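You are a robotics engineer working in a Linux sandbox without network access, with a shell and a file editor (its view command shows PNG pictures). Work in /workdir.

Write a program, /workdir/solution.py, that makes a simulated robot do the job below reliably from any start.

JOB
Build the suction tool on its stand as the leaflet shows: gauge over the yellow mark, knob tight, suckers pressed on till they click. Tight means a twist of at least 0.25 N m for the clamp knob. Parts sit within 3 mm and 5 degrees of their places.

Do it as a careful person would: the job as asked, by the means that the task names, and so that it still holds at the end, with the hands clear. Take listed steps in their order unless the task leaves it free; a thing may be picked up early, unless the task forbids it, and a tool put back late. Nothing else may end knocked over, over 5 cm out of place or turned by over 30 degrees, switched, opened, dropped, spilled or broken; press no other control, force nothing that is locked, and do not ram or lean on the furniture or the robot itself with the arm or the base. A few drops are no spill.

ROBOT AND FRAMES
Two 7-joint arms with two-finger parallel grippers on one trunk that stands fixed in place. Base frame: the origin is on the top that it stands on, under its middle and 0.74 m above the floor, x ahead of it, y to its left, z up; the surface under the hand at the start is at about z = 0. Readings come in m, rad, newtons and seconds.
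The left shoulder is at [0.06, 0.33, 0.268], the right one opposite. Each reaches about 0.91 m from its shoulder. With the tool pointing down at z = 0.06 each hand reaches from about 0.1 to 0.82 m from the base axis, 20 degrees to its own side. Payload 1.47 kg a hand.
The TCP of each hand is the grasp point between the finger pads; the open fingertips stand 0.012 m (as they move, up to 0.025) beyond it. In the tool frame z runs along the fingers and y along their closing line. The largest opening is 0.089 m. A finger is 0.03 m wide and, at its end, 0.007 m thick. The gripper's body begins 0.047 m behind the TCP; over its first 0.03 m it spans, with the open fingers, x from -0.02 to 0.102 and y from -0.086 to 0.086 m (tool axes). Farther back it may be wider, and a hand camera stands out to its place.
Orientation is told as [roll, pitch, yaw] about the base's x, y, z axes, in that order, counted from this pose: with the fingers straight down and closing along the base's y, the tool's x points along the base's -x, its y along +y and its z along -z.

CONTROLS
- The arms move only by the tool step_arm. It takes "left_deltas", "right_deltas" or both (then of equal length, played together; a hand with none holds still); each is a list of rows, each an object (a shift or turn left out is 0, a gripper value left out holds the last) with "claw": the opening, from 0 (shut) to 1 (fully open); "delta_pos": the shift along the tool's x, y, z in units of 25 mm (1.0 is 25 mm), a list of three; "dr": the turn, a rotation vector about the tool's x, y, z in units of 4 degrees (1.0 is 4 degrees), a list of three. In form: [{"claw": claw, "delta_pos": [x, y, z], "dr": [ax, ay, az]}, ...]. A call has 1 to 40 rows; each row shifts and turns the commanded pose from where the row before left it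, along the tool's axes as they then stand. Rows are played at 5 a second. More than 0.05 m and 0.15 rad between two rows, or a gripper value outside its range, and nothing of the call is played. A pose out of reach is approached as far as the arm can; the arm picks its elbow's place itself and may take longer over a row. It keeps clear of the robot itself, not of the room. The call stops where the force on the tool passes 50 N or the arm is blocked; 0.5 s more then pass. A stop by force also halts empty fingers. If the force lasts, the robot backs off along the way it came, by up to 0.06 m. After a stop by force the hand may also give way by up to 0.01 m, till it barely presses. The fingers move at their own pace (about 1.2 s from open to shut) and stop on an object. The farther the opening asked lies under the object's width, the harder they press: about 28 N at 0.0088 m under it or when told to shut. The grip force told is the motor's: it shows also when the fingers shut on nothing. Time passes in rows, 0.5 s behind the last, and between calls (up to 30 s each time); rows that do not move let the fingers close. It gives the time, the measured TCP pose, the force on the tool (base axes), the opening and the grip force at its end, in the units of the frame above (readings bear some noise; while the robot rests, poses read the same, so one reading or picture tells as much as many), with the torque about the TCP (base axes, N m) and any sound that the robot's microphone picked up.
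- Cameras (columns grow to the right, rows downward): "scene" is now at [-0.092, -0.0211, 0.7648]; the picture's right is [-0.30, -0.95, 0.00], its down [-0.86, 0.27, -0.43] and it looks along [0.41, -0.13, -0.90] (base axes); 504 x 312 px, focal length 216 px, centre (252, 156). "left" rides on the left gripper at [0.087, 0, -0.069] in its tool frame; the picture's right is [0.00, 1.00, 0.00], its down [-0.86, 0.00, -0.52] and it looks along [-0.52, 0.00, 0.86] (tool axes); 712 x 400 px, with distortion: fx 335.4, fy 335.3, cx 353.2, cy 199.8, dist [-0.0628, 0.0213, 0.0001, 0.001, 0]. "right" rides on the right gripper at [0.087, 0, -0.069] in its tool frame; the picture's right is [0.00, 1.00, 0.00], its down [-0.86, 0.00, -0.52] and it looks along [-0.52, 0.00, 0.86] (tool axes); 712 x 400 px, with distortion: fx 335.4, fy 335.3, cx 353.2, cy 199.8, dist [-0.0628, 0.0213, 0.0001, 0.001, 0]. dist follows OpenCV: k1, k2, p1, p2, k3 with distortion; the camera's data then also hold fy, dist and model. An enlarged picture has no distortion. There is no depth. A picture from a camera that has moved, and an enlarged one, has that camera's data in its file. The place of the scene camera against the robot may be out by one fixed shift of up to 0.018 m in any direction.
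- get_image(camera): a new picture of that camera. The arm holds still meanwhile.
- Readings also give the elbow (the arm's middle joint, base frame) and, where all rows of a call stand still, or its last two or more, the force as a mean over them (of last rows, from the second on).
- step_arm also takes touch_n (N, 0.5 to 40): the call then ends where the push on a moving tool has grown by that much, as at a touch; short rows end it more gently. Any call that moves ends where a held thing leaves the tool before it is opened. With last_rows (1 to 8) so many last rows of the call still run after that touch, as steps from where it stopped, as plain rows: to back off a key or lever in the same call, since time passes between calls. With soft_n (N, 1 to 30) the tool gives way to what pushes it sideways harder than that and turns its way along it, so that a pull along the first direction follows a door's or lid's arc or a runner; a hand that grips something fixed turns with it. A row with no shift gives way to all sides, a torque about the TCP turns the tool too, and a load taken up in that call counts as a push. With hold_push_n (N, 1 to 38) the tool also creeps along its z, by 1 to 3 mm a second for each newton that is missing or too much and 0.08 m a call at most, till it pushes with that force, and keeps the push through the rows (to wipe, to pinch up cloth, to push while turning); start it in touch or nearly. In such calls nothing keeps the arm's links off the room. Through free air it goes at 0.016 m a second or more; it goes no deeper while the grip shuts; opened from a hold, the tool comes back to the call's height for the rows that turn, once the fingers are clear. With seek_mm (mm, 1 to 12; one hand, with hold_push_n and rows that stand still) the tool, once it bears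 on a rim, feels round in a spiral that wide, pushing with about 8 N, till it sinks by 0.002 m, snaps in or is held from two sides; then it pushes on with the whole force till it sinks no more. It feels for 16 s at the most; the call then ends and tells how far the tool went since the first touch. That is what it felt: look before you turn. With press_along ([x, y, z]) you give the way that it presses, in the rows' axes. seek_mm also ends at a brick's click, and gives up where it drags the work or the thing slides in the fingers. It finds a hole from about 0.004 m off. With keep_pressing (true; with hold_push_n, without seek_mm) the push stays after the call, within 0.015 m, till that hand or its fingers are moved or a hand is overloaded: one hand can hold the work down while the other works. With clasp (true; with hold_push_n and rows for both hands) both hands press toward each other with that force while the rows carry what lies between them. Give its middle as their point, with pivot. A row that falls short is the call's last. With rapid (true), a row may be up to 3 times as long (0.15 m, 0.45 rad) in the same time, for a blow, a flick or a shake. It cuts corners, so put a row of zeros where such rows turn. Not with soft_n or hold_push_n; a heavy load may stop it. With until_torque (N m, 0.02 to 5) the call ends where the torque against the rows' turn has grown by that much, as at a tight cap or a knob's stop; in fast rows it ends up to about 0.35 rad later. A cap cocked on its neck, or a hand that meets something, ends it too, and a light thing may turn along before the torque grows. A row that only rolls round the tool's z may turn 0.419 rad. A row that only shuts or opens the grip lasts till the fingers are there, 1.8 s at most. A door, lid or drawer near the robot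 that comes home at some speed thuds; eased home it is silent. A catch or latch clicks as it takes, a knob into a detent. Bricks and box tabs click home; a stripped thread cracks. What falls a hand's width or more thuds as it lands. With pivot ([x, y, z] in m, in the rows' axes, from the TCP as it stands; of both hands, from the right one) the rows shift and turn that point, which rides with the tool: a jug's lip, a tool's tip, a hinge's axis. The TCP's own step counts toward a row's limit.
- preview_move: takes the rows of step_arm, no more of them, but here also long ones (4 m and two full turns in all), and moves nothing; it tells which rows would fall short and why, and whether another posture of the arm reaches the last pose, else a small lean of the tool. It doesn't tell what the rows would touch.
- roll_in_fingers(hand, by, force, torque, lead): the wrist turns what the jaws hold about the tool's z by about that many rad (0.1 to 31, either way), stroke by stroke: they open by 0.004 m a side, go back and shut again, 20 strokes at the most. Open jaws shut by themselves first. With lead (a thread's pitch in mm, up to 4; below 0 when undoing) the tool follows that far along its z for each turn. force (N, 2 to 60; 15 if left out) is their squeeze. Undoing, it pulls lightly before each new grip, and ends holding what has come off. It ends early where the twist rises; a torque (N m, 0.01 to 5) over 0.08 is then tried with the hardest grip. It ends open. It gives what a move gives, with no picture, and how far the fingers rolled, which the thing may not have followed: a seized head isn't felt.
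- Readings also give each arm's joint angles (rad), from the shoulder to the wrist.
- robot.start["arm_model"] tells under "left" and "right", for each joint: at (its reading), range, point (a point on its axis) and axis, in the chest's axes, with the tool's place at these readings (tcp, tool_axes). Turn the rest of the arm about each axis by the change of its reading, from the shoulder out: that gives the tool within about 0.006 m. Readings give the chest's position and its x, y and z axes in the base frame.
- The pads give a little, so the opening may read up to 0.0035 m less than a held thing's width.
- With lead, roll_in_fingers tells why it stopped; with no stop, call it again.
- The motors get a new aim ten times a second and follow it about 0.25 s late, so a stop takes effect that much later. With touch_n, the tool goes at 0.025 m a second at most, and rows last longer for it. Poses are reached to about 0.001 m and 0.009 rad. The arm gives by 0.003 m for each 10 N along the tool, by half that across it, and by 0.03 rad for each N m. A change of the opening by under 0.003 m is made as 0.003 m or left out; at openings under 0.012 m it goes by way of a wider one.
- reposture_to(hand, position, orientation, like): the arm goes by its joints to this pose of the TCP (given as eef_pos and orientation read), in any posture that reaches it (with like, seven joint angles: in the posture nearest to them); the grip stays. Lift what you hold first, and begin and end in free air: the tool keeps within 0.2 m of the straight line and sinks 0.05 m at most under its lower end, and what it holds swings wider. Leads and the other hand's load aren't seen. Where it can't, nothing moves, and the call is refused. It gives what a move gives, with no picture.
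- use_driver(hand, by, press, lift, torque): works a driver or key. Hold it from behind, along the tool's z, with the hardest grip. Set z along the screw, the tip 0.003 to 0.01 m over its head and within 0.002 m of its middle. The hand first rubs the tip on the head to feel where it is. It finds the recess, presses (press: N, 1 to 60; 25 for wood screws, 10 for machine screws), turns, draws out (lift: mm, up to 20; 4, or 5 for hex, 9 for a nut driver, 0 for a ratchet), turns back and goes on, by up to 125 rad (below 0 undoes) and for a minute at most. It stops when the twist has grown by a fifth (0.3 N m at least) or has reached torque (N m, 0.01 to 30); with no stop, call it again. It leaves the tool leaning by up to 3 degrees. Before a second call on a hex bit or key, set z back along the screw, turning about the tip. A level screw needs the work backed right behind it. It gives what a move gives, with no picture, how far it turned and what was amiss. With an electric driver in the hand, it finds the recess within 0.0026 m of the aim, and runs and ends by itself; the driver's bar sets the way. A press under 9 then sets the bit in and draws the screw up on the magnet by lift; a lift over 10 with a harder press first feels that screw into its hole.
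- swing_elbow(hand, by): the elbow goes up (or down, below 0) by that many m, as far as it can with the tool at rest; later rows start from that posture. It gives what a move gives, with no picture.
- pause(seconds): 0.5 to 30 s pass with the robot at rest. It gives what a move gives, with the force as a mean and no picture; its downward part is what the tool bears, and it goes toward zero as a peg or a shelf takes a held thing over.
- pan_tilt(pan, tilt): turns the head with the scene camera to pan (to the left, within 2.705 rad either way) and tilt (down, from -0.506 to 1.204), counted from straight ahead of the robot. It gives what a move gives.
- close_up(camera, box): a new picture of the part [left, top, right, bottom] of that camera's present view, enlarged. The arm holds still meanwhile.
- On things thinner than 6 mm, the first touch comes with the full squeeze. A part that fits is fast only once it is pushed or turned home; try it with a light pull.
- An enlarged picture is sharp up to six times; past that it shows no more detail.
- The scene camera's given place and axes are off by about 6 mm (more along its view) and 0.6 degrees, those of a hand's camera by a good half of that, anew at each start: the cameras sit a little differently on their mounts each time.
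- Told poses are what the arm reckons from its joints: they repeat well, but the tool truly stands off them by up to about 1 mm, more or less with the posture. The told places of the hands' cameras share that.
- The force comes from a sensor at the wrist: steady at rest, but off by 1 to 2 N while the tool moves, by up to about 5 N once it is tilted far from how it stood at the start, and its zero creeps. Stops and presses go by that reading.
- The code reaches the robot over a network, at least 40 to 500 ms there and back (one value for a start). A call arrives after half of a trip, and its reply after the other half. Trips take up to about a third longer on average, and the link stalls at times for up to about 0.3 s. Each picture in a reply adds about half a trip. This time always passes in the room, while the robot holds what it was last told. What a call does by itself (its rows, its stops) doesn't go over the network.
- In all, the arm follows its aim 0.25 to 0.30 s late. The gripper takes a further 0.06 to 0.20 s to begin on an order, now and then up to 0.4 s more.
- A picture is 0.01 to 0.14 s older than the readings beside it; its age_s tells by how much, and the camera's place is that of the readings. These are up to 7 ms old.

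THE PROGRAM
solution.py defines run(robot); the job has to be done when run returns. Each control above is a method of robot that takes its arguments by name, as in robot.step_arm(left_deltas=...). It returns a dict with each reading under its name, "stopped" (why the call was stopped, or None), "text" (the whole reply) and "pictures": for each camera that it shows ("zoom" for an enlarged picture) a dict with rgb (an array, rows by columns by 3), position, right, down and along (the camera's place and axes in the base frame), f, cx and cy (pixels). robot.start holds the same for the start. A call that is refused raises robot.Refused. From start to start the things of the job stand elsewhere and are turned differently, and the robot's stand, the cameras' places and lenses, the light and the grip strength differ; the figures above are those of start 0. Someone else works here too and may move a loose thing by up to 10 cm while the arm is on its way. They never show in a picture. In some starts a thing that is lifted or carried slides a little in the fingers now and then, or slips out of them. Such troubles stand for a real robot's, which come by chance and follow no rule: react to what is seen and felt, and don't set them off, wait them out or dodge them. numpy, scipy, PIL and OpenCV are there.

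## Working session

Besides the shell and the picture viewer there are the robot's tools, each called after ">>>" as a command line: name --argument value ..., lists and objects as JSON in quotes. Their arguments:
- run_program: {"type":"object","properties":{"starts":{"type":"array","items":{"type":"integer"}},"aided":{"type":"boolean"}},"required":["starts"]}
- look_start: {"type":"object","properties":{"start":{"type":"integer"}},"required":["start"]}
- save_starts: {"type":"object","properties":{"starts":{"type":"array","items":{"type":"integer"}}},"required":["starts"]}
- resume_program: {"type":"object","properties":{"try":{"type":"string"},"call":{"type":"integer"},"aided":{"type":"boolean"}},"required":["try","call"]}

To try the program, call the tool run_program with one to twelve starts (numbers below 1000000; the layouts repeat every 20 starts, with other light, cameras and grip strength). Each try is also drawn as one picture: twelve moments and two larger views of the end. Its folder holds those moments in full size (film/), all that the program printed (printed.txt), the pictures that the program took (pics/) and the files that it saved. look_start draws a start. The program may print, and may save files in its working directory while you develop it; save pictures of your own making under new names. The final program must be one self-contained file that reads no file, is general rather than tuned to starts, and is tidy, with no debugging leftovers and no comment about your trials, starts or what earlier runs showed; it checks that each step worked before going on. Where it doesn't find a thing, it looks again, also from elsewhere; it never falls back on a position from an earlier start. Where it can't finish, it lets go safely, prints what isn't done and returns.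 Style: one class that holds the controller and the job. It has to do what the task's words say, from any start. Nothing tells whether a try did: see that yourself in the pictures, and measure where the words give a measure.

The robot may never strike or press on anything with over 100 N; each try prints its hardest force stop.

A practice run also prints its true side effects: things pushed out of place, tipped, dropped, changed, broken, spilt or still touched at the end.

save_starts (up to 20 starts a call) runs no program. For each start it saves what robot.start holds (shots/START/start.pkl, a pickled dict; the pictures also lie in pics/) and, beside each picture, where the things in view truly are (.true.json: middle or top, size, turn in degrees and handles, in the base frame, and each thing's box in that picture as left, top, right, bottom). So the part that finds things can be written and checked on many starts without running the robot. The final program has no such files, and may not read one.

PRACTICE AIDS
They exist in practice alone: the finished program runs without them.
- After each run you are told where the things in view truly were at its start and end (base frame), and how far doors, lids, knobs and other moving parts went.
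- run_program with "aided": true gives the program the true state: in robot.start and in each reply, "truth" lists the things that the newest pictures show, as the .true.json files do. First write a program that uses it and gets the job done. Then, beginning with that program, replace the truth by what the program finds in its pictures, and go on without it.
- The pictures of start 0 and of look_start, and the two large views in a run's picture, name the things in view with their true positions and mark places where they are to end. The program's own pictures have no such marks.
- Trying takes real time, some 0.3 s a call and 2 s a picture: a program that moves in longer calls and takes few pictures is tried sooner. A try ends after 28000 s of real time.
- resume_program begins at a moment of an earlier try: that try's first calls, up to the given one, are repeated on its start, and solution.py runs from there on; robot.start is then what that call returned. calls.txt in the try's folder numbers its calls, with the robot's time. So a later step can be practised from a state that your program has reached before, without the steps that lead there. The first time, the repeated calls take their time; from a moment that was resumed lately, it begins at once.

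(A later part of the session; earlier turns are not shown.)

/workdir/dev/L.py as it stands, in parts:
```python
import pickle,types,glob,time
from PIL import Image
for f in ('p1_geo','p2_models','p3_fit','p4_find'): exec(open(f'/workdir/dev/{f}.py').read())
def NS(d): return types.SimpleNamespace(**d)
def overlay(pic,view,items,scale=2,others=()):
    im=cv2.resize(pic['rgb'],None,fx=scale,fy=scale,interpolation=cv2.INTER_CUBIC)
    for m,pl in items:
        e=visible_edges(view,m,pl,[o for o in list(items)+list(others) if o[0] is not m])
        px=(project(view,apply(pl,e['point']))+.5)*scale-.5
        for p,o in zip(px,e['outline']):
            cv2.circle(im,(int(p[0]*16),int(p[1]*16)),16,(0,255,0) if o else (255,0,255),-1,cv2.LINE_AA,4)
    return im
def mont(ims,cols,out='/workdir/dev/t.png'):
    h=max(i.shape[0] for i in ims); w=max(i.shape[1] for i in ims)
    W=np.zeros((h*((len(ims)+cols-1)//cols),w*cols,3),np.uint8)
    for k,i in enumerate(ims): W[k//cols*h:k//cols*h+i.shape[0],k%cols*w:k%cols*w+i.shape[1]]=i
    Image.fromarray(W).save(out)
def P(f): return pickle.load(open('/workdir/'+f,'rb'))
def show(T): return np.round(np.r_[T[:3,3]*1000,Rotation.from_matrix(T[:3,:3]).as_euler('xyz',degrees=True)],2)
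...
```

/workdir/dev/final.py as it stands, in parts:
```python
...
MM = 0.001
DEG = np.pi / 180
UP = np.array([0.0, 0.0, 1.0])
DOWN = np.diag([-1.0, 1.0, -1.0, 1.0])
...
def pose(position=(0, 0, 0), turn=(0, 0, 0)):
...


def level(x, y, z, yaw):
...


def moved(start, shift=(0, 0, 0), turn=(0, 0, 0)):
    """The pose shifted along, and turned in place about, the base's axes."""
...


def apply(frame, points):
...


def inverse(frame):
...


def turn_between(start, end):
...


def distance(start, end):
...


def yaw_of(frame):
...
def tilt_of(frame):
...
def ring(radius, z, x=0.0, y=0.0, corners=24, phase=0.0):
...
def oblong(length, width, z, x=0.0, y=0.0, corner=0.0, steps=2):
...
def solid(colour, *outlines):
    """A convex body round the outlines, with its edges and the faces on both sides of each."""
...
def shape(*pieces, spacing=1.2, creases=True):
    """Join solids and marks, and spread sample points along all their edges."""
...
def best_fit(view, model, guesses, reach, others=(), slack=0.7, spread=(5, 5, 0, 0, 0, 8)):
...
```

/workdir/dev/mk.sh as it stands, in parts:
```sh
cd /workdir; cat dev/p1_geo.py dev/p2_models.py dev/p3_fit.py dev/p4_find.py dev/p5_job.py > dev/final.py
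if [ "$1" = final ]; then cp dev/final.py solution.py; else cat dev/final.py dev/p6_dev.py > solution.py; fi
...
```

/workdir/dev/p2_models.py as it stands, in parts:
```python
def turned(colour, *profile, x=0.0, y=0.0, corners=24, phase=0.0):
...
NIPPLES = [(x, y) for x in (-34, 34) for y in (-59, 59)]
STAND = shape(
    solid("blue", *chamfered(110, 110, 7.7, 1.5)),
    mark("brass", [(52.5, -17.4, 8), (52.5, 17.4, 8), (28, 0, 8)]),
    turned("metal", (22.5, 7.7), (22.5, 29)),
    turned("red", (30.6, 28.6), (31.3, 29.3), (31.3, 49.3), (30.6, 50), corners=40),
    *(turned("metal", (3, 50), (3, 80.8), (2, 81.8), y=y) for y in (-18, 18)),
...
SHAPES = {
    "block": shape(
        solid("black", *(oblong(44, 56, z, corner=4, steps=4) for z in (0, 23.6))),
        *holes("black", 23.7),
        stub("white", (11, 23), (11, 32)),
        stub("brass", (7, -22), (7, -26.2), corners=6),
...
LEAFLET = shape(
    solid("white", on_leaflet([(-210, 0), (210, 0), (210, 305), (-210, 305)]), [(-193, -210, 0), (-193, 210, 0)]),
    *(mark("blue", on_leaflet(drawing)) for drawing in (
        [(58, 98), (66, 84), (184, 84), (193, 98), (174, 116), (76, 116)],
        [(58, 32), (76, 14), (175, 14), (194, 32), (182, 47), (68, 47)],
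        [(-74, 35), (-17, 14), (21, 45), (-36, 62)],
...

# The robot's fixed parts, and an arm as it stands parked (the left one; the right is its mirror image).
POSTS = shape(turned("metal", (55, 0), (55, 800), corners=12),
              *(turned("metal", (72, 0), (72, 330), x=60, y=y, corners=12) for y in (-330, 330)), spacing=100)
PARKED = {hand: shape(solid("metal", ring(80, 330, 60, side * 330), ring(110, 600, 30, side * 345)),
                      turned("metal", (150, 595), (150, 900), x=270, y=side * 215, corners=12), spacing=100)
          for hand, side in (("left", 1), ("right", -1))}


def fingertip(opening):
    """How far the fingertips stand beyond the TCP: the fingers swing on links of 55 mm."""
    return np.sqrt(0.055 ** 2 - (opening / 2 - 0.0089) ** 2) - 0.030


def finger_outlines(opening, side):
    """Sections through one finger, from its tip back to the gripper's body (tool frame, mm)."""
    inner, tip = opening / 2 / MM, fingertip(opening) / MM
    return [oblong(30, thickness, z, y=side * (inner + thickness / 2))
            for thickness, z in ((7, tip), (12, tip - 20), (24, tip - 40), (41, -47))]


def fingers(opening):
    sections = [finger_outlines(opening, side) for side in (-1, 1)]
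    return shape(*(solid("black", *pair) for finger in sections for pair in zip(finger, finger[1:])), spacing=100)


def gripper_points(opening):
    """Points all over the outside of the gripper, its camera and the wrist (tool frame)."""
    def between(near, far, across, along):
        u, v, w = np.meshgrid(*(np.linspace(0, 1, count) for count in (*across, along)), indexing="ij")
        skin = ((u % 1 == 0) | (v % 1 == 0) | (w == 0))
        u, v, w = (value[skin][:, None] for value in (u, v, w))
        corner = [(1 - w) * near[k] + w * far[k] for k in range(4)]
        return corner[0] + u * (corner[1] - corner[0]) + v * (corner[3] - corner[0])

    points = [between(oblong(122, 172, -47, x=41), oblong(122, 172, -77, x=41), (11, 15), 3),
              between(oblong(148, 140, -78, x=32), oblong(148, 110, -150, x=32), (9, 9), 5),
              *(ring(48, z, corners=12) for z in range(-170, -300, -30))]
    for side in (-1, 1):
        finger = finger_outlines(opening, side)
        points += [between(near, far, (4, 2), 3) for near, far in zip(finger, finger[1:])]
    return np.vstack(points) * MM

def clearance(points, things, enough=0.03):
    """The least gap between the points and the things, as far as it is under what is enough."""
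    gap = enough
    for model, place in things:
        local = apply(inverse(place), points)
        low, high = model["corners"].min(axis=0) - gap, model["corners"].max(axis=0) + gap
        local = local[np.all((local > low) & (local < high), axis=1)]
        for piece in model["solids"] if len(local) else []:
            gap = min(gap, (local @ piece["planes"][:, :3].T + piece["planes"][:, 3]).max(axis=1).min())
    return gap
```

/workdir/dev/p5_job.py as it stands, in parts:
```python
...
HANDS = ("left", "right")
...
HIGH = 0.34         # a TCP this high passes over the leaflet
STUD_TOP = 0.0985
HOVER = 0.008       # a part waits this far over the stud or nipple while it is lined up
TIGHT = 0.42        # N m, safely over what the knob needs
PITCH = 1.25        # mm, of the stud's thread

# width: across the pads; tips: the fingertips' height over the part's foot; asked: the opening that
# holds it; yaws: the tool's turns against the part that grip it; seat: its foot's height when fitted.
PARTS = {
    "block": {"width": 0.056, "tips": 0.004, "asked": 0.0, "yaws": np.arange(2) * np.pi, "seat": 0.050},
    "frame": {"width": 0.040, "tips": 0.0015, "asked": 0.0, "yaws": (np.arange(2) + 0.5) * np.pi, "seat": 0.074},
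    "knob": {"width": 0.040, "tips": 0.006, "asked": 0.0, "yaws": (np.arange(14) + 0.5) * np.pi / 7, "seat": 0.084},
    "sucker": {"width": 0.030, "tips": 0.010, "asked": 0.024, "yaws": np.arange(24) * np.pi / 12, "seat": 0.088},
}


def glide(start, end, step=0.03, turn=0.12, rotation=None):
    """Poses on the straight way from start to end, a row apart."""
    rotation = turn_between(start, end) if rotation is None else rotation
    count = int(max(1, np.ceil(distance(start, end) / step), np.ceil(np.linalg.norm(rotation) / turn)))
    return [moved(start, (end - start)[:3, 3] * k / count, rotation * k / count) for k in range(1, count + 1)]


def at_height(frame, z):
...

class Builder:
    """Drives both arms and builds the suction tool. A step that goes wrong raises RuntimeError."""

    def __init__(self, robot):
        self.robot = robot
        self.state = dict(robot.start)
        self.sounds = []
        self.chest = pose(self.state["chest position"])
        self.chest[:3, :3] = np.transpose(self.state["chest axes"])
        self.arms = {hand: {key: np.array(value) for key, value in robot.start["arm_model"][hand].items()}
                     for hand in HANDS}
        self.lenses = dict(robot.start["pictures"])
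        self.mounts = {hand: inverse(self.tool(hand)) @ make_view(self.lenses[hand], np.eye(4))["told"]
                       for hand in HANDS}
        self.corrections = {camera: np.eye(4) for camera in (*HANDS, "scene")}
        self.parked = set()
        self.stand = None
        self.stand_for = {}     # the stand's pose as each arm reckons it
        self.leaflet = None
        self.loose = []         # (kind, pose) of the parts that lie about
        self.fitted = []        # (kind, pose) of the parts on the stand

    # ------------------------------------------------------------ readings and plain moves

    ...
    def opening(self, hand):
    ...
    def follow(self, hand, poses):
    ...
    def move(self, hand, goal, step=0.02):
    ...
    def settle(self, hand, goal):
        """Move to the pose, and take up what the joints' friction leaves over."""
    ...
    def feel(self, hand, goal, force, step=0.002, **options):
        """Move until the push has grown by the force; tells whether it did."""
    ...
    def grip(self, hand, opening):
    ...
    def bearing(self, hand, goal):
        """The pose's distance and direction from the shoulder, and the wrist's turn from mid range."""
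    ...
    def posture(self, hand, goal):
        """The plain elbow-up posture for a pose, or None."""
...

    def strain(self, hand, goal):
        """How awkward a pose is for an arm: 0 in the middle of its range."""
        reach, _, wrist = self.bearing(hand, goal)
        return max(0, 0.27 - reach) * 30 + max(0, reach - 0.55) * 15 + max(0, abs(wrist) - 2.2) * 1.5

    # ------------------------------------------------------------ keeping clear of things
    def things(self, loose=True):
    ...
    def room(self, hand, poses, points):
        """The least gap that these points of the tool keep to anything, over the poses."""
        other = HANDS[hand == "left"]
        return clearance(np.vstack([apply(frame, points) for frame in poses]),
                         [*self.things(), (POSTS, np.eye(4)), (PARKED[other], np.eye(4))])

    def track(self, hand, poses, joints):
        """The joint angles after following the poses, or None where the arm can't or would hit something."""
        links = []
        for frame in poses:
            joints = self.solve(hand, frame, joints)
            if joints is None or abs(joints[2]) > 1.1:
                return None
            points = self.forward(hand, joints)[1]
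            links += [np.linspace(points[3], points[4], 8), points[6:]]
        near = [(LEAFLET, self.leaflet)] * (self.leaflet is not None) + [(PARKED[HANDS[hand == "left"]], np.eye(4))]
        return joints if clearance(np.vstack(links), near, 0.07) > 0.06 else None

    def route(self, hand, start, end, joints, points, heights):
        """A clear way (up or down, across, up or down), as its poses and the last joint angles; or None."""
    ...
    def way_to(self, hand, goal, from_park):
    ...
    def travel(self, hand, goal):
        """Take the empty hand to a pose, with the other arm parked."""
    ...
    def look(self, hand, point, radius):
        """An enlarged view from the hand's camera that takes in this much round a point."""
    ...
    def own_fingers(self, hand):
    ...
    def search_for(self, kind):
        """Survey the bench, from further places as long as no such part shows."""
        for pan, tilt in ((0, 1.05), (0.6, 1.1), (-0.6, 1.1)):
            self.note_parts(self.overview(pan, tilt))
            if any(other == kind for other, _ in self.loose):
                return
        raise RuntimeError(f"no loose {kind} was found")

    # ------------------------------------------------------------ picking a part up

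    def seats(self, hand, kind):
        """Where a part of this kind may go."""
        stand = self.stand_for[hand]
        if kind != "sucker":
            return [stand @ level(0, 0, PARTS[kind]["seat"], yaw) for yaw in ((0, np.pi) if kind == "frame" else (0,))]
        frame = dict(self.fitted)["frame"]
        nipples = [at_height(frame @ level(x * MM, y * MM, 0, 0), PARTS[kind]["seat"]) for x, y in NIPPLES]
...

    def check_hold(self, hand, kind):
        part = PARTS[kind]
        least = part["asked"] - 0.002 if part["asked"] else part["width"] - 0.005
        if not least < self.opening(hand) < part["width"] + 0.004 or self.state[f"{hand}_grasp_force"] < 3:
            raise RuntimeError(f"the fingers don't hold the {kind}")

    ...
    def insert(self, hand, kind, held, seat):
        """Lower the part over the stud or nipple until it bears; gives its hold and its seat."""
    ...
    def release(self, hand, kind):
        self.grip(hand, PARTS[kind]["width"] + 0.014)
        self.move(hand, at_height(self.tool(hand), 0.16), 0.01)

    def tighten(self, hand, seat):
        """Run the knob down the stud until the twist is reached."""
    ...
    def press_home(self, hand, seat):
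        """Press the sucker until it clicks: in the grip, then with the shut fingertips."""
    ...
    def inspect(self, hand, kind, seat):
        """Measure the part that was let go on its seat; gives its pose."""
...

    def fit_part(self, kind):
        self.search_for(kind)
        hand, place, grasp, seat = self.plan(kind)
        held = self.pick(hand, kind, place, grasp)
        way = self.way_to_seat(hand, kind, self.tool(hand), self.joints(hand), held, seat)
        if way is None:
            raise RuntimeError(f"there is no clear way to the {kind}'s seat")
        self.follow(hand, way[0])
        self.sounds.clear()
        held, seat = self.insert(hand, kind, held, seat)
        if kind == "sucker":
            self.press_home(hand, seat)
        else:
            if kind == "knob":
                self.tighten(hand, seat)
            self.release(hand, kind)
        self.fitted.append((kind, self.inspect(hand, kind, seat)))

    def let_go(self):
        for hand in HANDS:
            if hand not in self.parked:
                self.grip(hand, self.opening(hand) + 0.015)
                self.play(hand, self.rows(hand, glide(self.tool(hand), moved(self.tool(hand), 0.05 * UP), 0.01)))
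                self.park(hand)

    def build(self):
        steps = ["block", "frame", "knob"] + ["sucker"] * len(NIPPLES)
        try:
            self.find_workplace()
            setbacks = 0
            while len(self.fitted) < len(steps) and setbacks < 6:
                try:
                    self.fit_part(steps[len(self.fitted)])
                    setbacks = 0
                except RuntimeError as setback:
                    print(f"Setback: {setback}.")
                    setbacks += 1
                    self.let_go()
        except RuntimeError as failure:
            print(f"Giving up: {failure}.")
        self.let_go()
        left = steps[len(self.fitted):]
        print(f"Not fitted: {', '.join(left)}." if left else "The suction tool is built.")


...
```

View /workdir/dev/t.png

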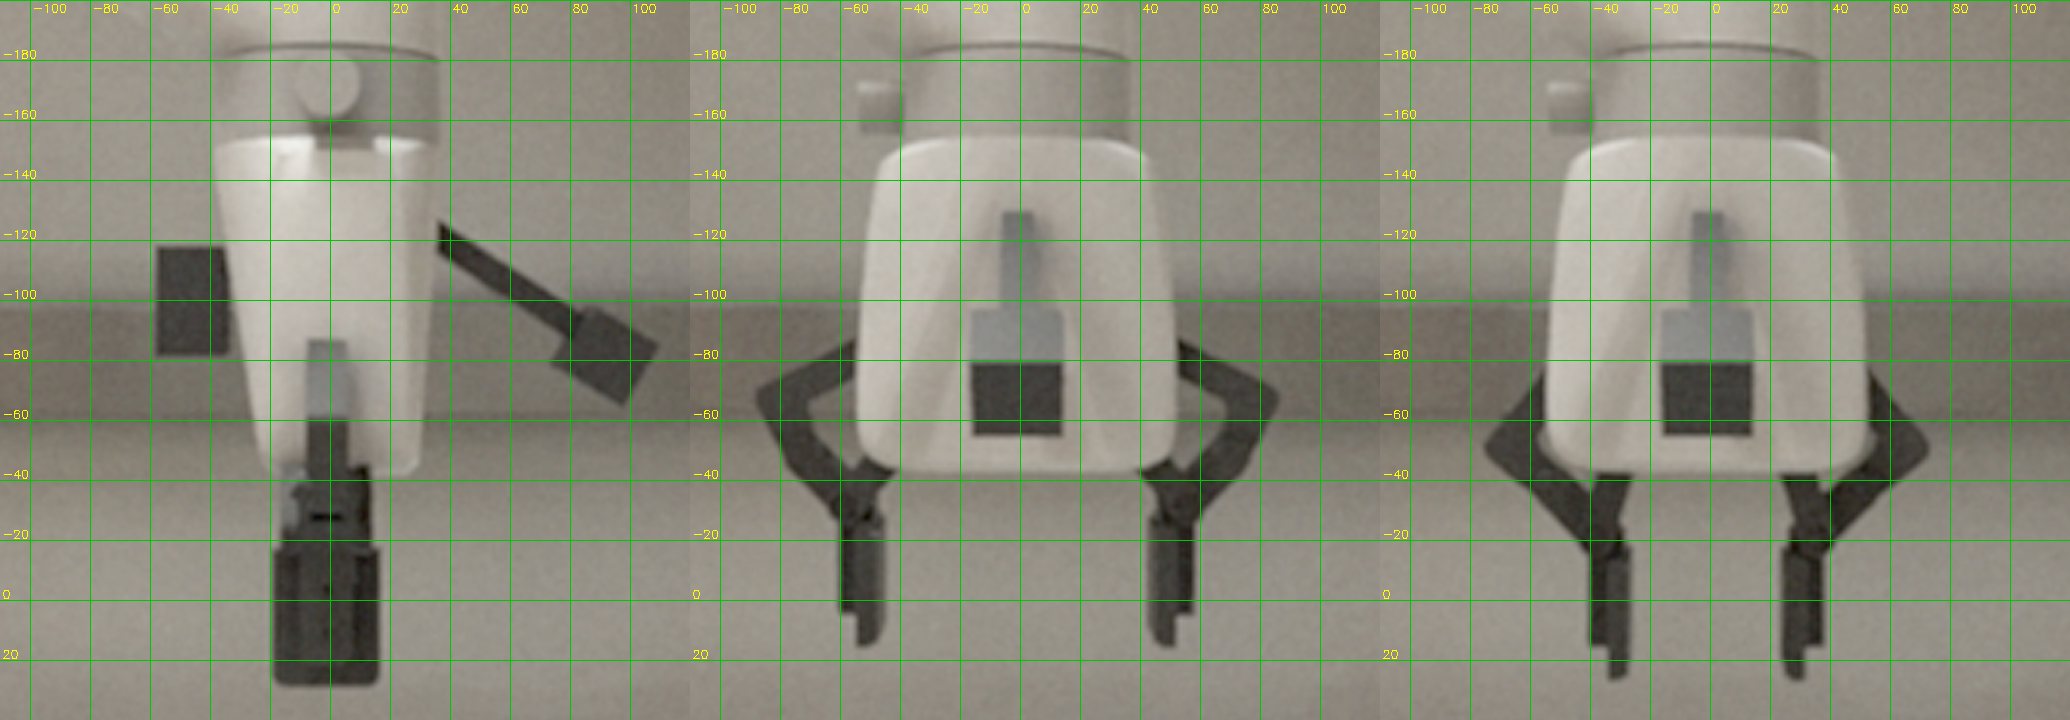

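View /workdir/dev/t2.png

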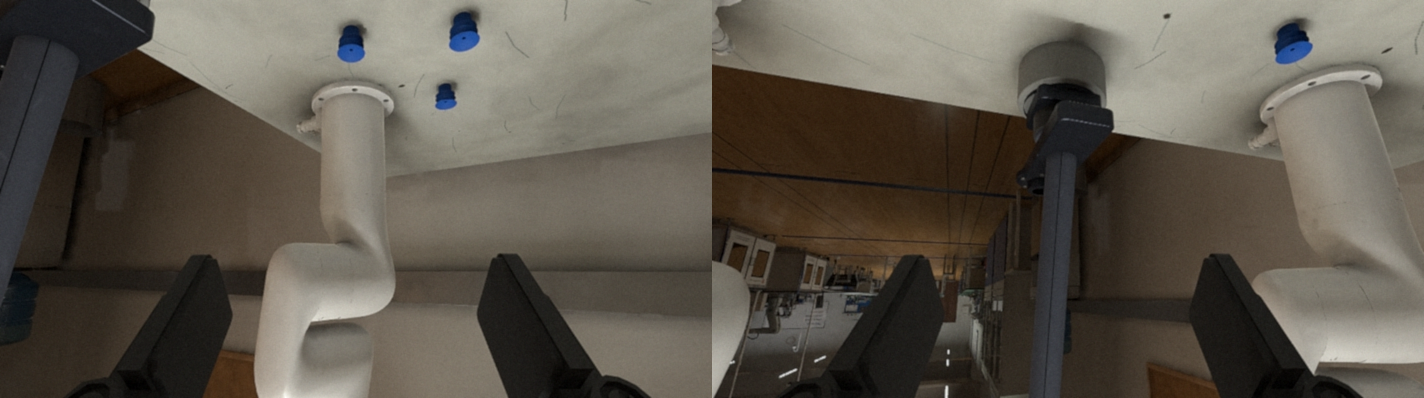

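```bash
cd /workdir && python3 - <<'E'
s=open('dev/p2_models.py').read()
a=s.index("# The robot's fixed parts"); b=s.index("def clearance(")
new='''# The robot's fixed parts, and an arm as it stands parked (the left one; the right is its mirror image).
POSTS = shape(turned("metal", (70, 0), (70, 800), x=-80, corners=12),
              *(turned("metal", (radius, 0), (radius, top), x=60, y=y, corners=12)
                for y in (-330, 330) for radius, top in ((65, 12), (50, 330))), spacing=100)
PARKED = {hand: shape(solid("metal", ring(120, 215, 60, side * 330), ring(120, 600, 30, side * 345)),
                      turned("metal", (150, 595), (150, 900), x=270, y=side * 215, corners=12), spacing=100)
          for hand, side in (("left", 1), ("right", -1))}


def fingertip(opening):
    """How far the fingertips stand beyond the TCP: the fingers swing on links of 55 mm."""
    return np.sqrt(0.055 ** 2 - (opening / 2 - 0.0089) ** 2) - 0.030


def finger_pieces(opening):
    """The fingers and their links, each as a pair of sections (tool frame, mm)."""
    inner, tip = opening / 2 / MM, fingertip(opening) / MM
    knee = 86 - 0.55 * (44.4 - inner)
    return [[oblong(width, outer - start, z, y=side * (start + outer) / 2) for width, start, outer, z in sections]
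            for side in (-1, 1) for sections in (
                [(30, inner, inner + 7, tip), (30, inner, inner + 7, tip - 10)],
                [(30, inner, inner + 13, tip - 10), (30, inner, inner + 13, tip - 42)],
                [(28, inner, inner + 15, tip - 42), (28, 0.8 * inner, inner + 18, -47)],
                [(14, inner, inner + 15, tip - 42), (14, knee - 20, knee, tip - 74)],
                [(14, knee - 20, knee, tip - 74), (14, 50, 54, -88)])]


def fingers(opening):
    return shape(*(solid("black", *sections) for sections in finger_pieces(opening)), spacing=100)


def gripper_points(opening):
    """Points all over the outside of the gripper, its camera and the wrist (tool frame)."""
    body = [(oblong(50, 104, -46, x=3), oblong(74, 92, -152)), (oblong(26, 40, -81, x=-46), oblong(26, 40, -118, x=-46)),
            (oblong(36, 28, -65, x=92), oblong(36, 28, -97, x=92)), (oblong(10, 12, -83, x=80), oblong(10, 12, -122, x=36))]
    points = [ring(44, z, corners=12) for z in range(-165, -300, -25)]
    for near, far in [*finger_pieces(opening), *body]:
        sizes = np.linalg.norm([near[1] - near[0], near[3] - near[0], far[0] - near[0]], axis=1)
        u, v, w = np.meshgrid(*(np.linspace(0, 1, int(size / 12) + 2) for size in sizes), indexing="ij")
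        u, v, w = (share[(u % 1 == 0) | (v % 1 == 0) | (w == 0)][:, None] for share in (u, v, w))
        corner = (1 - w) * near[:, None] + w * far[:, None]
        points.append(corner[0] + u * (corner[1] - corner[0]) + v * (corner[3] - corner[0]))
    return np.vstack(points) * MM


'''
open('dev/p2_models.py','w').write(s[:a]+new+s[b:])
E
python3 dev/tplan.py
```

```text
0 bl r47 g11 w-25>56 | fr r54 g30 w-1>50 | kl r38 g28 w-87>-85 | sl r59 g28 w-18>-4 | sr r32 g13 w-113>-89 | FAIL [[195.0, -350.0], [129.0, -191.0]] 3
1 bl r41 g11 w85>100 | fr r48 g30 w-131>-86 | kr r40 g17 w-24>-35 | sl r50 g28 w-51>-53 | sl r54 g30 w89>91 | sr r47 g28 w-69>-63 | sr r47 g30 w-10>-16 4
2 bl r42 g30 w-99>-75 | fl r30 g30 w7>15 | kr r27 g30 w85>77 | sr r40 g18 w40>40 | sl r58 g20 w-81>-78 | sr r33 g3 w84>50 | FAIL [[409.0, -224.0]] 2
3 FAIL [[177.0, -265.0]] 0
4 bl r34 g30 w83>100 | fl r32 g28 w10>10 | kr r37 g13 w-79>-87 | sl r55 g30 w41>46 | sr r43 g30 w-105>-107 | sr r53 g30 w-5>-5 | sr r58 g30 w-60>-19 3
5 br r27 g30 w50>11 | fr r41 g30 w-92>-79 | FAIL [[387.0, -202.0]] 0
6 FAIL [[218.0, 314.0]] 0
7 br r35 g30 w137>-14 | fr r60 g30 w-17>-104 | kr r39 g23 w59>51 | sr r31 g30 w57>56 | sr r37 g25 w-81>-85 | sr r23 g21 w53>27 | FAIL [[319.0, -185.0]] 3
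8 br r32 g30 w-78>-28 | fl r45 g30 w32>-34 | kr r25 g28 w-79>-67 | sr r27 g30 w-78>-78 | sl r56 g30 w-4>-5 | sr r42 g8 w155>8 | FAIL [[400.0, -48.0]] 2
9 br r27 g21 w78>11 | fr r41 g30 w43>101 | kl r63 g30 w-46>-43 | sr r31 g30 w-87>-84 | sr r37 g30 w-68>-73 | sr r54 g30 w-1>2 | FAIL [[443.0, -182.0]] 4
10 br r27 g22 w24>11 | fr r37 g30 w-28>-79 | kr r32 g22 w-121>-105 | sr r48 g30 w-72>-73 | sr r56 g30 w-90>-84 | sr r59 g30 w23>18 | FAIL [[403.0, -196.0]] 2
11 FAIL [[211.0, -295.0]] 0
12 bl r50 g30 w36>104 | fr r44 g30 w-22>-77 | kr r42 g30 w-114>-103 | sr r31 g30 w-97>-96 | sr r50 g30 w-86>-57 | sr r54 g30 w-3>2 | sr r42 g3 w-37>-10 3
13 bl r55 g12 w22>104 | fr r40 g30 w-18>-77 | kr r50 g30 w-113>-103 | sr r45 g30 w121>123 | sr r42 g18 w-31>-40 | sl r44 g9 w-6>-63 | FAIL [[279.0, -120.0]] 2
14 bl r54 g30 w0>-82 | fr r43 g30 w87>101 | kr r42 g30 w-102>-105 | sr r30 g30 w-96>-100 | sr r52 g30 w-57>-58 | sr r33 g30 w-33>-28 | sr r29 g6 w101>17 3
15 bl r39 g30 w-29>65 | fr r49 g30 w95>53 | FAIL [[109.0, -238.0]] 0
16 bl r48 g30 w-17>99 | fl r35 g30 w15>9 | kr r38 g30 w-68>-79 | sr r50 g30 w-84>-84 | sr r46 g18 w-65>-73 | sl r50 g10 w-121>-114 | sr r34 g4 w44>18 2
17 br r37 g13 w-61>4 | fr r37 g30 w-107>-86 | FAIL [[297.0, -11.0]] 0
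18 FAIL [[129.0, -185.0]] 0
19 br r24 g30 w75>20 | fr r36 g30 w88>110 | kr r66 g30 w96>84 | sr r52 g30 w-48>-48 | sr r33 g30 w-86>-89 | sr r53 g30 w-0>-4 | sl r58 g18 w72>70 3
```

```bash
cd /workdir && python3 - <<'E'
s=open('dev/p5_job.py').read()
a=s.index("    # ------------------------------------------------------------ picking a part up"); b=s.index("    def check_hold(")
new='''    # ------------------------------------------------------------ choosing a grip

    def seats(self, hand, kind):
        """The poses in which a part of this kind may be fitted."""
        part = PARTS[kind]
        middles = [self.stand_for[hand]] if hand in self.stand_for else []
        if middles and kind == "sucker":
            middles = [dict(self.fitted)["frame"] @ level(x * MM, y * MM, 0, 0) for x, y in NIPPLES]
            middles = [middle for middle in middles if all(
                other != kind or np.hypot(*(middle - place)[:2, 3]) > 0.01 for other, place in self.fitted)]
        return [at_height(middle, part["seat"]) @ level(0, 0, 0, yaw) for middle in middles for yaw in part["fits"]]

    def free_spots(self, hand, kind):
        """Poses on the bare bench from which a part is easy to take."""
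        reach = np.abs(SHAPES[kind]["corners"][:, :2]).max() + 0.06
        patch = np.vstack([ring(radius, z) for radius in (reach, reach * 2 / 3, reach / 3) for z in (0.005, 0.08)])
        spots = [level(x, y, 0, 0) for x in np.arange(0.2, 0.5, 0.04) for y in np.arange(-0.32, 0.33, 0.04)]
        spots = [spot for spot in spots if clearance(apply(spot, patch), self.things()) > 0
                 and (inverse(self.leaflet) @ spot)[0, 3] > 0]
        spots.sort(key=lambda spot: min(self.strain(fitter, spot @ DOWN, 0) for fitter in self.stand_for)
                   + self.strain(hand, spot @ DOWN, 0) + distance(spot, self.stand))
        return [spot @ level(0, 0, 0, yaw) for spot in spots[:5] for yaw in np.arange(0, 360, 45) * DEG]

    def grips(self, hand, kind, place, leans):
        """The tool poses that have room to grip the part, each with its cost."""
        part = PARTS[kind]
        points = gripper_points(part["width"] + SPREAD)
        middle = apply(place, (0, 0, part["tips"] + 0.008))
        for yaw, lean in itertools.product(part["yaws"], leans):
            grasp = (level(*middle, yaw_of(place) + yaw) @ DOWN @ pose(turn=(0, lean, 0))
                     @ pose((0, 0, 0.008 - fingertip(part["width"]))))
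            lowest = apply(grasp, [(x, 0, fingertip(part["width"])) for x in (-0.015, 0.015)])[:, 2].min()
            grasp = moved(grasp, max(0, 0.0015 - lowest) * UP)
            gap = self.room(hand, [backed(grasp, way) for way in (0, 0.02, 0.05)], points)
            if gap > 0.004:
                again = sum(hand == tried and distance(grasp, at) < 0.015
                            and np.linalg.norm(turn_between(grasp, at)) < 0.4 for tried, at in self.tried)
                yield self.strain(hand, grasp) + 0.03 / gap + 2 * abs(lean) + again, grasp

    def way_with(self, hand, kind, start, joints, held, goal):
        """A clear way for the held part to just over its goal, or None."""
        hover = at_height(goal, STUD_TOP + HOVER if goal[2, 3] > 0.03 else 0.015) @ inverse(held)
        load = np.vstack([gripper_points(PARTS[kind]["width"]), apply(held, SHAPES[kind]["point"][::12])])
        heights = [max(start[2, 3], hover[2, 3]) + lift for lift in (0.005, 0.02, 0.07, 0.14)] + [HIGH]
        return self.route(hand, start, hover, joints, load, heights)

    def plan(self, kind, goals, leans):
        """Choose a part, a hand, a grip and a goal with room and ways between them; or None.

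        The chosen part is taken off the list of loose ones.
        """
        everything, choices = self.loose, []
        goals = {hand: goals(hand, kind) for hand in HANDS}
        for hand, (index, (other, place)) in itertools.product(HANDS, enumerate(everything)):
            if other == kind and goals[hand]:
                self.loose = everything[:index] + everything[index + 1:]
                bias = self.strain(hand, goals[hand][0] @ DOWN, 0) - 2 / (1 + 20 * distance(place, self.stand))
                choices += [(cost + bias, hand, self.loose, place, grasp)
                            for cost, grasp in self.grips(hand, kind, place, leans)]
        easing = gripper_points(PARTS[kind]["width"] + EASE)
        for _, hand, self.loose, place, grasp in sorted(choices, key=lambda choice: choice[0]):
            way = self.posture(hand, grasp) is not None and self.way_to(hand, backed(grasp, APPROACH), True)
            joints = self.track(hand, [*glide(way[0][-1], grasp), backed(grasp, 0.03)], way[1]) if way else None
            held, ends = inverse(grasp) @ place, []
            for goal in goals[hand] if joints is not None else []:
                tool = goal @ inverse(held)
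                gap = self.room(hand, [tool], easing[easing[:, 2] < 0])
                swing = abs(self.bearing(hand, grasp)[2] - self.bearing(hand, tool)[2])
                if gap > 0.003:
                    ends.append((self.strain(hand, tool) + 0.02 / gap + 0.15 * swing, goal))
            for _, goal in sorted(ends, key=lambda end: end[0])[:4]:
                if self.way_with(hand, kind, backed(grasp, 0.03), joints, held, goal):
                    return hand, place, grasp, goal
        self.loose = everything
        return None

    # ------------------------------------------------------------ picking a part up

    def sight(self, hand, kind, place, reach):
        """Measure a loose part that lies within reach mm of where it is expected."""
        model = SHAPES[kind]
        size = np.linalg.norm(np.ptp(model["corners"], axis=0)[:2]) / 2
        view = self.look(hand, apply(place, (0, 0, 0.012)), size + reach * MM)
        turns = [0] if kind == "sucker" else np.arange(-0.5, 0.51, 0.25) * reach * DEG
        found, share = best_fit(view, model, [moved(place, turn=turn * UP) for turn in turns], reach,
                                [*self.things(), self.own_fingers(hand)],
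                                spread=(5, 5, 1, 0.3, 0.3, 0 if kind == "sucker" else 8))
        if share < 0.45:
            raise RuntimeError(f"the {kind} is not where it was seen")
        return level(*found[:2, 3], place[2, 3], yaw_of(found))

    def pick(self, hand, kind, place, grasp):
        """Take the part, following it by sight all the way down; gives its pose in the tool's frame."""
        part, held = PARTS[kind], inverse(grasp) @ place
        self.tried.append((hand, grasp))
        self.travel(hand, backed(grasp, APPROACH))
        self.grip(hand, part["width"] + SPREAD)
        place = self.sight(hand, kind, place, 20)
        for _ in range(4):
            self.move(hand, backed(place @ inverse(held), 0.04))
            place, before = self.sight(hand, kind, place, 12), place
            if distance(place, before) < 2 * MM:
                break
        grasp = place @ inverse(held)
        if self.room(hand, [grasp], gripper_points(self.opening(hand))) < 0.001:
            raise RuntimeError(f"the {kind} lies too close to something for this grip")
        self.settle(hand, backed(grasp, 0.033))
        if self.feel(hand, grasp, 6, 0.004):
            raise RuntimeError(f"the fingers met something on their way down to the {kind}")
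        place = self.sight(hand, kind, place, 6)
        if distance(place @ inverse(held), self.tool(hand)) > 4 * MM:
            raise RuntimeError(f"the {kind} moved away from the fingers")
        self.grip(hand, part["asked"])
        self.check_hold(hand, kind)
        grasp = self.tool(hand)
        self.follow(hand, glide(grasp, moved(grasp, 0.008 * UP), 0.004) + glide(moved(grasp, 0.008 * UP),
                                                                                backed(grasp, 0.03), 0.008))
        return moved(held, ((inverse(grasp) @ place - held)[:3, 3]) * (1, 0, 1))

'''
s=s[:a]+new+s[b:]
s=s.replace('''TIGHT = 0.42''','''APPROACH = 0.09     # the hand first stops this far short of its grip
SPREAD = 0.024      # the fingers open this much wider than a part to take it
EASE = 0.012        # and this much to let it go
LEANS = np.array([0, -15, 15, -28, 28, -40, 40]) * DEG
TIGHT = 0.42''')
a=s.index("# width: across the pads"); b=s.index("def glide(")
s=s[:a]+'''# width: across the pads; tips: the fingertips' height over the part's foot; asked: the opening that
# holds it; yaws: the tool's turns against the part that grip it; fits: the part's turns against the
# stand in which it goes on; seat: its foot's height when it is on.
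ROUND = np.arange(24) * np.pi / 12
PARTS = {
    "block": {"width": 0.056, "tips": 0.004, "asked": 0.0, "yaws": [0, np.pi], "fits": [0], "seat": 0.050},
    "frame": {"width": 0.040, "tips": 0.0015, "asked": 0.0, "yaws": [-np.pi / 2, np.pi / 2], "fits": [0, np.pi],
              "seat": 0.074},
    "knob": {"width": 0.040, "tips": 0.006, "asked": 0.0, "yaws": (np.arange(14) + 0.5) * np.pi / 7, "fits": ROUND,
             "seat": 0.084},
    "sucker": {"width": 0.030, "tips": 0.010, "asked": 0.024, "yaws": ROUND, "fits": ROUND, "seat": 0.088},
}


'''+s[b:]
s=s.replace('''class Builder:''','''def backed(tool, way):
    return tool @ pose((0, 0, -way))


class Builder:''')
s=s.replace('''        self.fitted = []        # (kind, pose) of the parts on the stand
''','''        self.fitted = []        # (kind, pose) of the parts on the stand
        self.tried = []         # (hand, pose) of the grips tried since the last part went on
''')
s=s.replace('''    def strain(self, hand, goal):
        """How awkward a pose is for an arm: 0 in the middle of its range."""
        reach, _, wrist = self.bearing(hand, goal)
        return max(0, 0.27 - reach) * 30 + max(0, reach - 0.55) * 15 + max(0, abs(wrist) - 2.2) * 1.5
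''','''    def strain(self, hand, goal, twisting=1.5):
        """How awkward a pose is for an arm: 0 in the middle of its range."""
        reach, _, wrist = self.bearing(hand, backed(goal, 0.25))
        return max(0, 0.27 - reach) * 30 + max(0, reach - 0.55) * 15 + max(0, abs(wrist) - 2.2) * twisting
''')
s=s.replace('''        other = HANDS[hand == "left"]
        return clearance(np.vstack([apply(frame, points) for frame in poses]),
                         [*self.things(), (POSTS, np.eye(4)), (PARKED[other], np.eye(4))])
''','''        points = np.vstack([apply(frame, points) for frame in poses])
        robot = [(POSTS, np.eye(4)), (PARKED[HANDS[hand == "left"]], np.eye(4))]
        return clearance(points, [*self.things(), *robot]) if points[:, 2].min() > -0.002 else 0.0
''')
s=s.replace('''            links += [np.linspace(points[3], points[4], 8), points[6:]]
        near = [(LEAFLET, self.leaflet)] * (self.leaflet is not None) + [(PARKED[HANDS[hand == "left"]], np.eye(4))]
        return joints if clearance(np.vstack(links), near, 0.07) > 0.06 else None
''','''            links += [np.linspace(points[3], points[4], 8), points[5:]]
        links, near = np.vstack(links), [*self.things(), (PARKED[HANDS[hand == "left"]], np.eye(4))]
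        return joints if min(clearance(links, near, 0.07), links[:, 2].min()) > 0.06 else None
''')
a=s.index("    def fit_part("); b=s.index("    def let_go(")
s=s[:a]+'''    def carry(self, hand, kind, held, goal):
        way = self.way_with(hand, kind, self.tool(hand), self.joints(hand), held, goal)
        if way is None:
            raise RuntimeError(f"there is no clear way for the {kind}")
        self.follow(hand, way[0])

    def set_aside(self, kind):
        """Move a part that can't be taken straight from above to where it can."""
        plan = self.plan(kind, self.free_spots, LEANS)
        if plan is None:
            raise RuntimeError(f"no hand can get at the {kind}")
        hand, place, grasp, spot = plan
        held = self.pick(hand, kind, place, grasp)
        self.carry(hand, kind, held, spot)
        self.feel(hand, moved(spot, -0.004 * UP) @ inverse(held), 3)
        self.grip(hand, PARTS[kind]["width"] + SPREAD)
        self.move(hand, backed(self.tool(hand), APPROACH), 0.01)
        self.loose.append((kind, spot))

    def fit_part(self, kind):
        self.search_for(kind)
        plan = self.plan(kind, self.seats, [0])
        if plan is None:
            return self.set_aside(kind)
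        hand, place, grasp, seat = plan
        held = self.pick(hand, kind, place, grasp)
        self.carry(hand, kind, held, seat)
        self.sounds.clear()
        held, seat = self.insert(hand, kind, held, seat)
        if kind == "sucker":
            self.press_home(hand, seat)
        else:
            if kind == "knob":
                self.tighten(hand, seat)
            self.release(hand, kind)
        self.fitted.append((kind, self.inspect(hand, kind, seat)))
        self.tried.clear()

'''+s[b:]
s=s.replace('''self.grip(hand, PARTS[kind]["width"] + 0.014)''','''self.grip(hand, PARTS[kind]["width"] + EASE)''')
s=s.replace('''            setbacks = 0
            while len(self.fitted) < len(steps) and setbacks < 6:
                try:
                    self.fit_part(steps[len(self.fitted)])
                    setbacks = 0
                except RuntimeError as setback:
                    print(f"Setback: {setback}.")
                    setbacks += 1
                    self.let_go()
''','''            for _ in range(24):
                if len(self.fitted) == len(steps):
                    break
                try:
                    self.fit_part(steps[len(self.fitted)])
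                except RuntimeError as setback:
                    print(f"Setback: {setback}.")
                    self.let_go()
''')
open('dev/p5_job.py','w').write(s)
E
cat > dev/tplan.py <<'E'
exec(open('/workdir/dev/L.py').read()); exec(open('/workdir/dev/p5_job.py').read())
import sys
lay=P('dev/layouts.pkl')
for i in [int(a) for a in sys.argv[1:]] or range(20):
    r=types.SimpleNamespace(start=P(f'shots/{i}/start.pkl')); b=Builder(r); L=lay[i]; sh=pose((*-L['shift'],0))
    b.stand=sh@L['S']; b.leaflet=sh@L['L']; b.loose=[(k,sh@p) for k,p in L['parts']]; b.stand_for={h:b.stand for h in HANDS}; b.parked=set(HANDS)
    out=[]; t=time.time()
    for kind in ['block','frame','knob']+['sucker']*4:
        p=b.plan(kind,b.seats,[0])
        if p is None:
            p=b.plan(kind,b.free_spots,LEANS)
            if p is not None:
                h,pl,g,seat=p; gap=b.room(h,[g],gripper_points(PARTS[kind]['width']+.024))
                out.append(f'MOVE {h[0]} g{gap*1000:.0f} lean{np.degrees(tilt_of(g@DOWN)):.0f} {show(pl)[:2].round()}>{show(seat)[:2].round()}'); b.loose.append((kind,seat))
                p=b.plan(kind,b.seats,[0])
        if p is None: out.append('FAIL '+str([show(p)[:2].round().tolist() for k,p in b.loose if k==kind])); break
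        h,pl,g,seat=p
        gap=b.room(h,[g],gripper_points(PARTS[kind]['width']+.024)); B=b.bearing(h,g); B2=b.bearing(h,seat@inverse(pl)@g)
        out.append(f'{kind[0]}{h[0]} r{B[0]*100:.0f} g{gap*1000:.0f} w{np.degrees(B[2]):.0f}>{np.degrees(B2[2]):.0f}'); b.fitted.append((kind,seat))
    print(i,'|'.join(out),round(time.time()-t))
E
python3 dev/tplan.py
```

```text
0 bl r47 g11 w-25>56|fr r54 g30 w-1>50|kl r38 g28 w-87>-81|sl r59 g28 w-33>-57|MOVE r g24 lean28 [ 354. -207.]>[200.  -0.]|sl r36 g30 w82>79|MOVE l g30 lean28 [ 129. -191.]>[200. -40.]|sr r32 g30 w-19>-29|MOVE r g30 lean28 [ 195. -350.]>[200.  -0.]|sl r36 g30 w-23>26 11
1 bl r41 g11 w85>100|fr r48 g30 w-131>-86|kr r40 g17 w-24>-20|sl r50 g28 w-51>-23|sl r54 g30 w14>21|sr r47 g30 w-115>-20|sr r47 g11 w-9>-16 6
2 bl r42 g30 w81>105|fr r41 g30 w49>103|kr r27 g30 w-121>-113|sr r40 g18 w40>63|sl r58 g20 w-81>-85|sr r36 g6 w-62>-95|MOVE r g30 lean40 [268. -76.]>[240.  -0.]|sr r38 g30 w119>50 3
3 MOVE r g30 lean28 [ 177. -265.]>[ 360. -320.]|br r30 g30 w-47>13|fr r35 g30 w46>103|kr r40 g13 w86>84|sr r46 g30 w-112>-117|sr r48 g19 w-167>-126|sr r67 g30 w-123>-27|sr r41 g6 w-65>5 2
4 bl r34 g30 w83>100|fl r32 g28 w10>10|kr r37 g13 w-79>-76|sr r43 g30 w-120>-107|sl r55 g30 w-109>-113|sr r53 g30 w-125>-36|sr r58 g30 w-60>-19 1
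5 bl r41 g30 w25>-81|fl r36 g30 w25>9|MOVE r g17 lean28 [ 387. -202.]>[240.  -0.]|kl r38 g30 w74>67|sr r40 g30 w-112>-99|sl r64 g30 w-49>-46|sr r47 g5 w31>18|MOVE l g12 lean15 [447. -62.]>[240.  -0.]|sl r38 g30 w-119>-114 7
6 MOVE l g30 lean28 [218. 314.]>[200.  80.]|bl r29 g30 w-119>25|fl r43 g30 w-36>-65|kl r41 g7 w-8>-14|sl r34 g30 w-65>-68|sl r46 g30 w-113>-107|MOVE r g30 lean28 [190. 221.]>[200. 160.]|sr r51 g30 w-119>-71|MOVE l g13 lean28 [423. 275.]>[280.  40.]|sl r36 g19 w-97>-14 11
7 br r35 g30 w-43>166|fr r60 g30 w-17>-104|kr r39 g23 w34>36|sr r31 g30 w-123>-124|sr r37 g25 w-81>-85|sr r23 g22 w98>27|MOVE r g26 lean40 [ 319. -185.]>[440. -80.]|sr r45 g30 w-93>-21 3
8 br r32 g30 w-78>-28|fl r45 g30 w32>-34|kr r25 g28 w-79>-73|sr r27 g30 w-123>-123|sr r42 g18 w-85>-78|sl r56 g30 w-109>-110|MOVE l g30 lean40 [400. -48.]>[360.  -0.]|sr r45 g9 w12>8 3
9 bl r49 g21 w15>-82|fr r41 g30 w43>101|kl r63 g30 w-20>-17|sr r31 g30 w-87>-84|sr r37 g30 w-113>-103|sr r54 g30 w-121>-13|MOVE r g21 lean40 [ 443. -182.]>[ 360. -280.]|sr r30 g30 w-84>2 4
10 bl r52 g22 w-48>-81|fl r34 g30 w108>9|kr r32 g22 w-121>-120|sr r48 g30 w-117>-99|sr r56 g30 w-120>-118|sr r59 g30 w-112>-13|MOVE r g19 lean40 [ 403. -196.]>[ 320. -240.]|sr r28 g14 w-124>-12 3
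11 FAIL [[211.0, -295.0]] 0
12 bl r50 g30 w36>104|fr r44 g30 w-22>-77|kr r42 g30 w-114>-114|sr r31 g30 w-112>-118|sr r54 g30 w-123>-96|sr r50 g30 w-116>-12|MOVE r g26 lean28 [ 451. -169.]>[ 480. -240.]|sr r43 g30 w-87>5 3
13 bl r55 g12 w22>104|fr r40 g30 w-18>-77|kr r50 g30 w-113>-114|sr r45 g30 w-119>-118|sr r30 g25 w78>84|sr r42 g18 w-61>-12|MOVE r g12 lean40 [ 279. -120.]>[240. -40.]|sr r34 g13 w62>50 4
14 bl r54 g30 w0>-82|fl r34 g30 w26>8|kr r42 g30 w-102>-101|sr r30 g30 w-126>-115|sr r52 g30 w-117>-118|sr r33 g30 w-123>-28|sr r29 g6 w-64>-13 2
15 bl r39 g30 w-29>65|fr r49 g30 w-85>-127|MOVE r g15 lean40 [ 109. -238.]>[320.  40.]|kl r39 g30 w-3>-2|sr r33 g14 w-98>-110|sl r50 g15 w141>88|sr r23 g15 w-109>-84|MOVE r g14 lean40 [366. -71.]>[320.  -0.]|sl r42 g11 w7>70 26
16 bl r48 g30 w-17>99|fl r35 g30 w15>9|kr r38 g30 w-68>-64|sr r50 g30 w-114>-118|sr r46 g18 w-65>-99|sr r34 g6 w44>48|sl r50 g5 w-136>-107 2
17 br r37 g13 w-61>4|fl r32 g30 w40>15|MOVE l g22 lean28 [297. -11.]>[200.  -0.]|kr r36 g30 w36>32|sr r34 g30 w-113>-105|sr r45 g30 w-119>-126|sr r27 g30 w-118>-37|sr r55 g30 w-115>-17 5
18 MOVE r g30 lean28 [ 129. -185.]>[ 240. -320.]|FAIL [[240.0, -320.0]] 0
19 br r24 g30 w75>20|fr r36 g30 w88>110|kr r66 g30 w-109>-111|sr r52 g30 w-123>-89|sr r33 g30 w-116>-111|sr r53 g30 w-120>11|sl r58 g30 w-33>-43 3
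```

```bash
cd /workdir && cat > dev/t.py <<'E'
exec(open('/workdir/dev/L.py').read()); exec(open('/workdir/dev/p5_job.py').read())
lay=P('dev/layouts.pkl')
ims=[]
for i in range(20):
    L=lay[i]; sh=pose((*-L['shift'],0)); im=np.full((360,480,3),255,np.uint8)
    def px(p): return np.c_[240-p[:,1]*400,340-p[:,0]*400].astype(np.int32)
    for m,pl,c in [(STAND,sh@L['S'],(0,0,200)),(LEAFLET,sh@L['L'],(150,150,150)),(POSTS,np.eye(4),(0,0,0))]+[(SHAPES[k],sh@p,{'sucker':(0,120,255),'knob':(0,0,0),'block':(200,0,0),'frame':(0,160,0)}[k]) for k,p in L['parts']]:
        for s in m['solids']: cv2.fillConvexPoly(im,cv2.convexHull(px(apply(pl,s['points']))),c)
    cv2.putText(im,str(i),(5,25),0,0.9,(0,0,0),2); cv2.rectangle(im,(0,0),(479,359),(0,0,0)); ims.append(im)
mont(ims,4)
E
python3 dev/t.py
```

```text
(no output)
```

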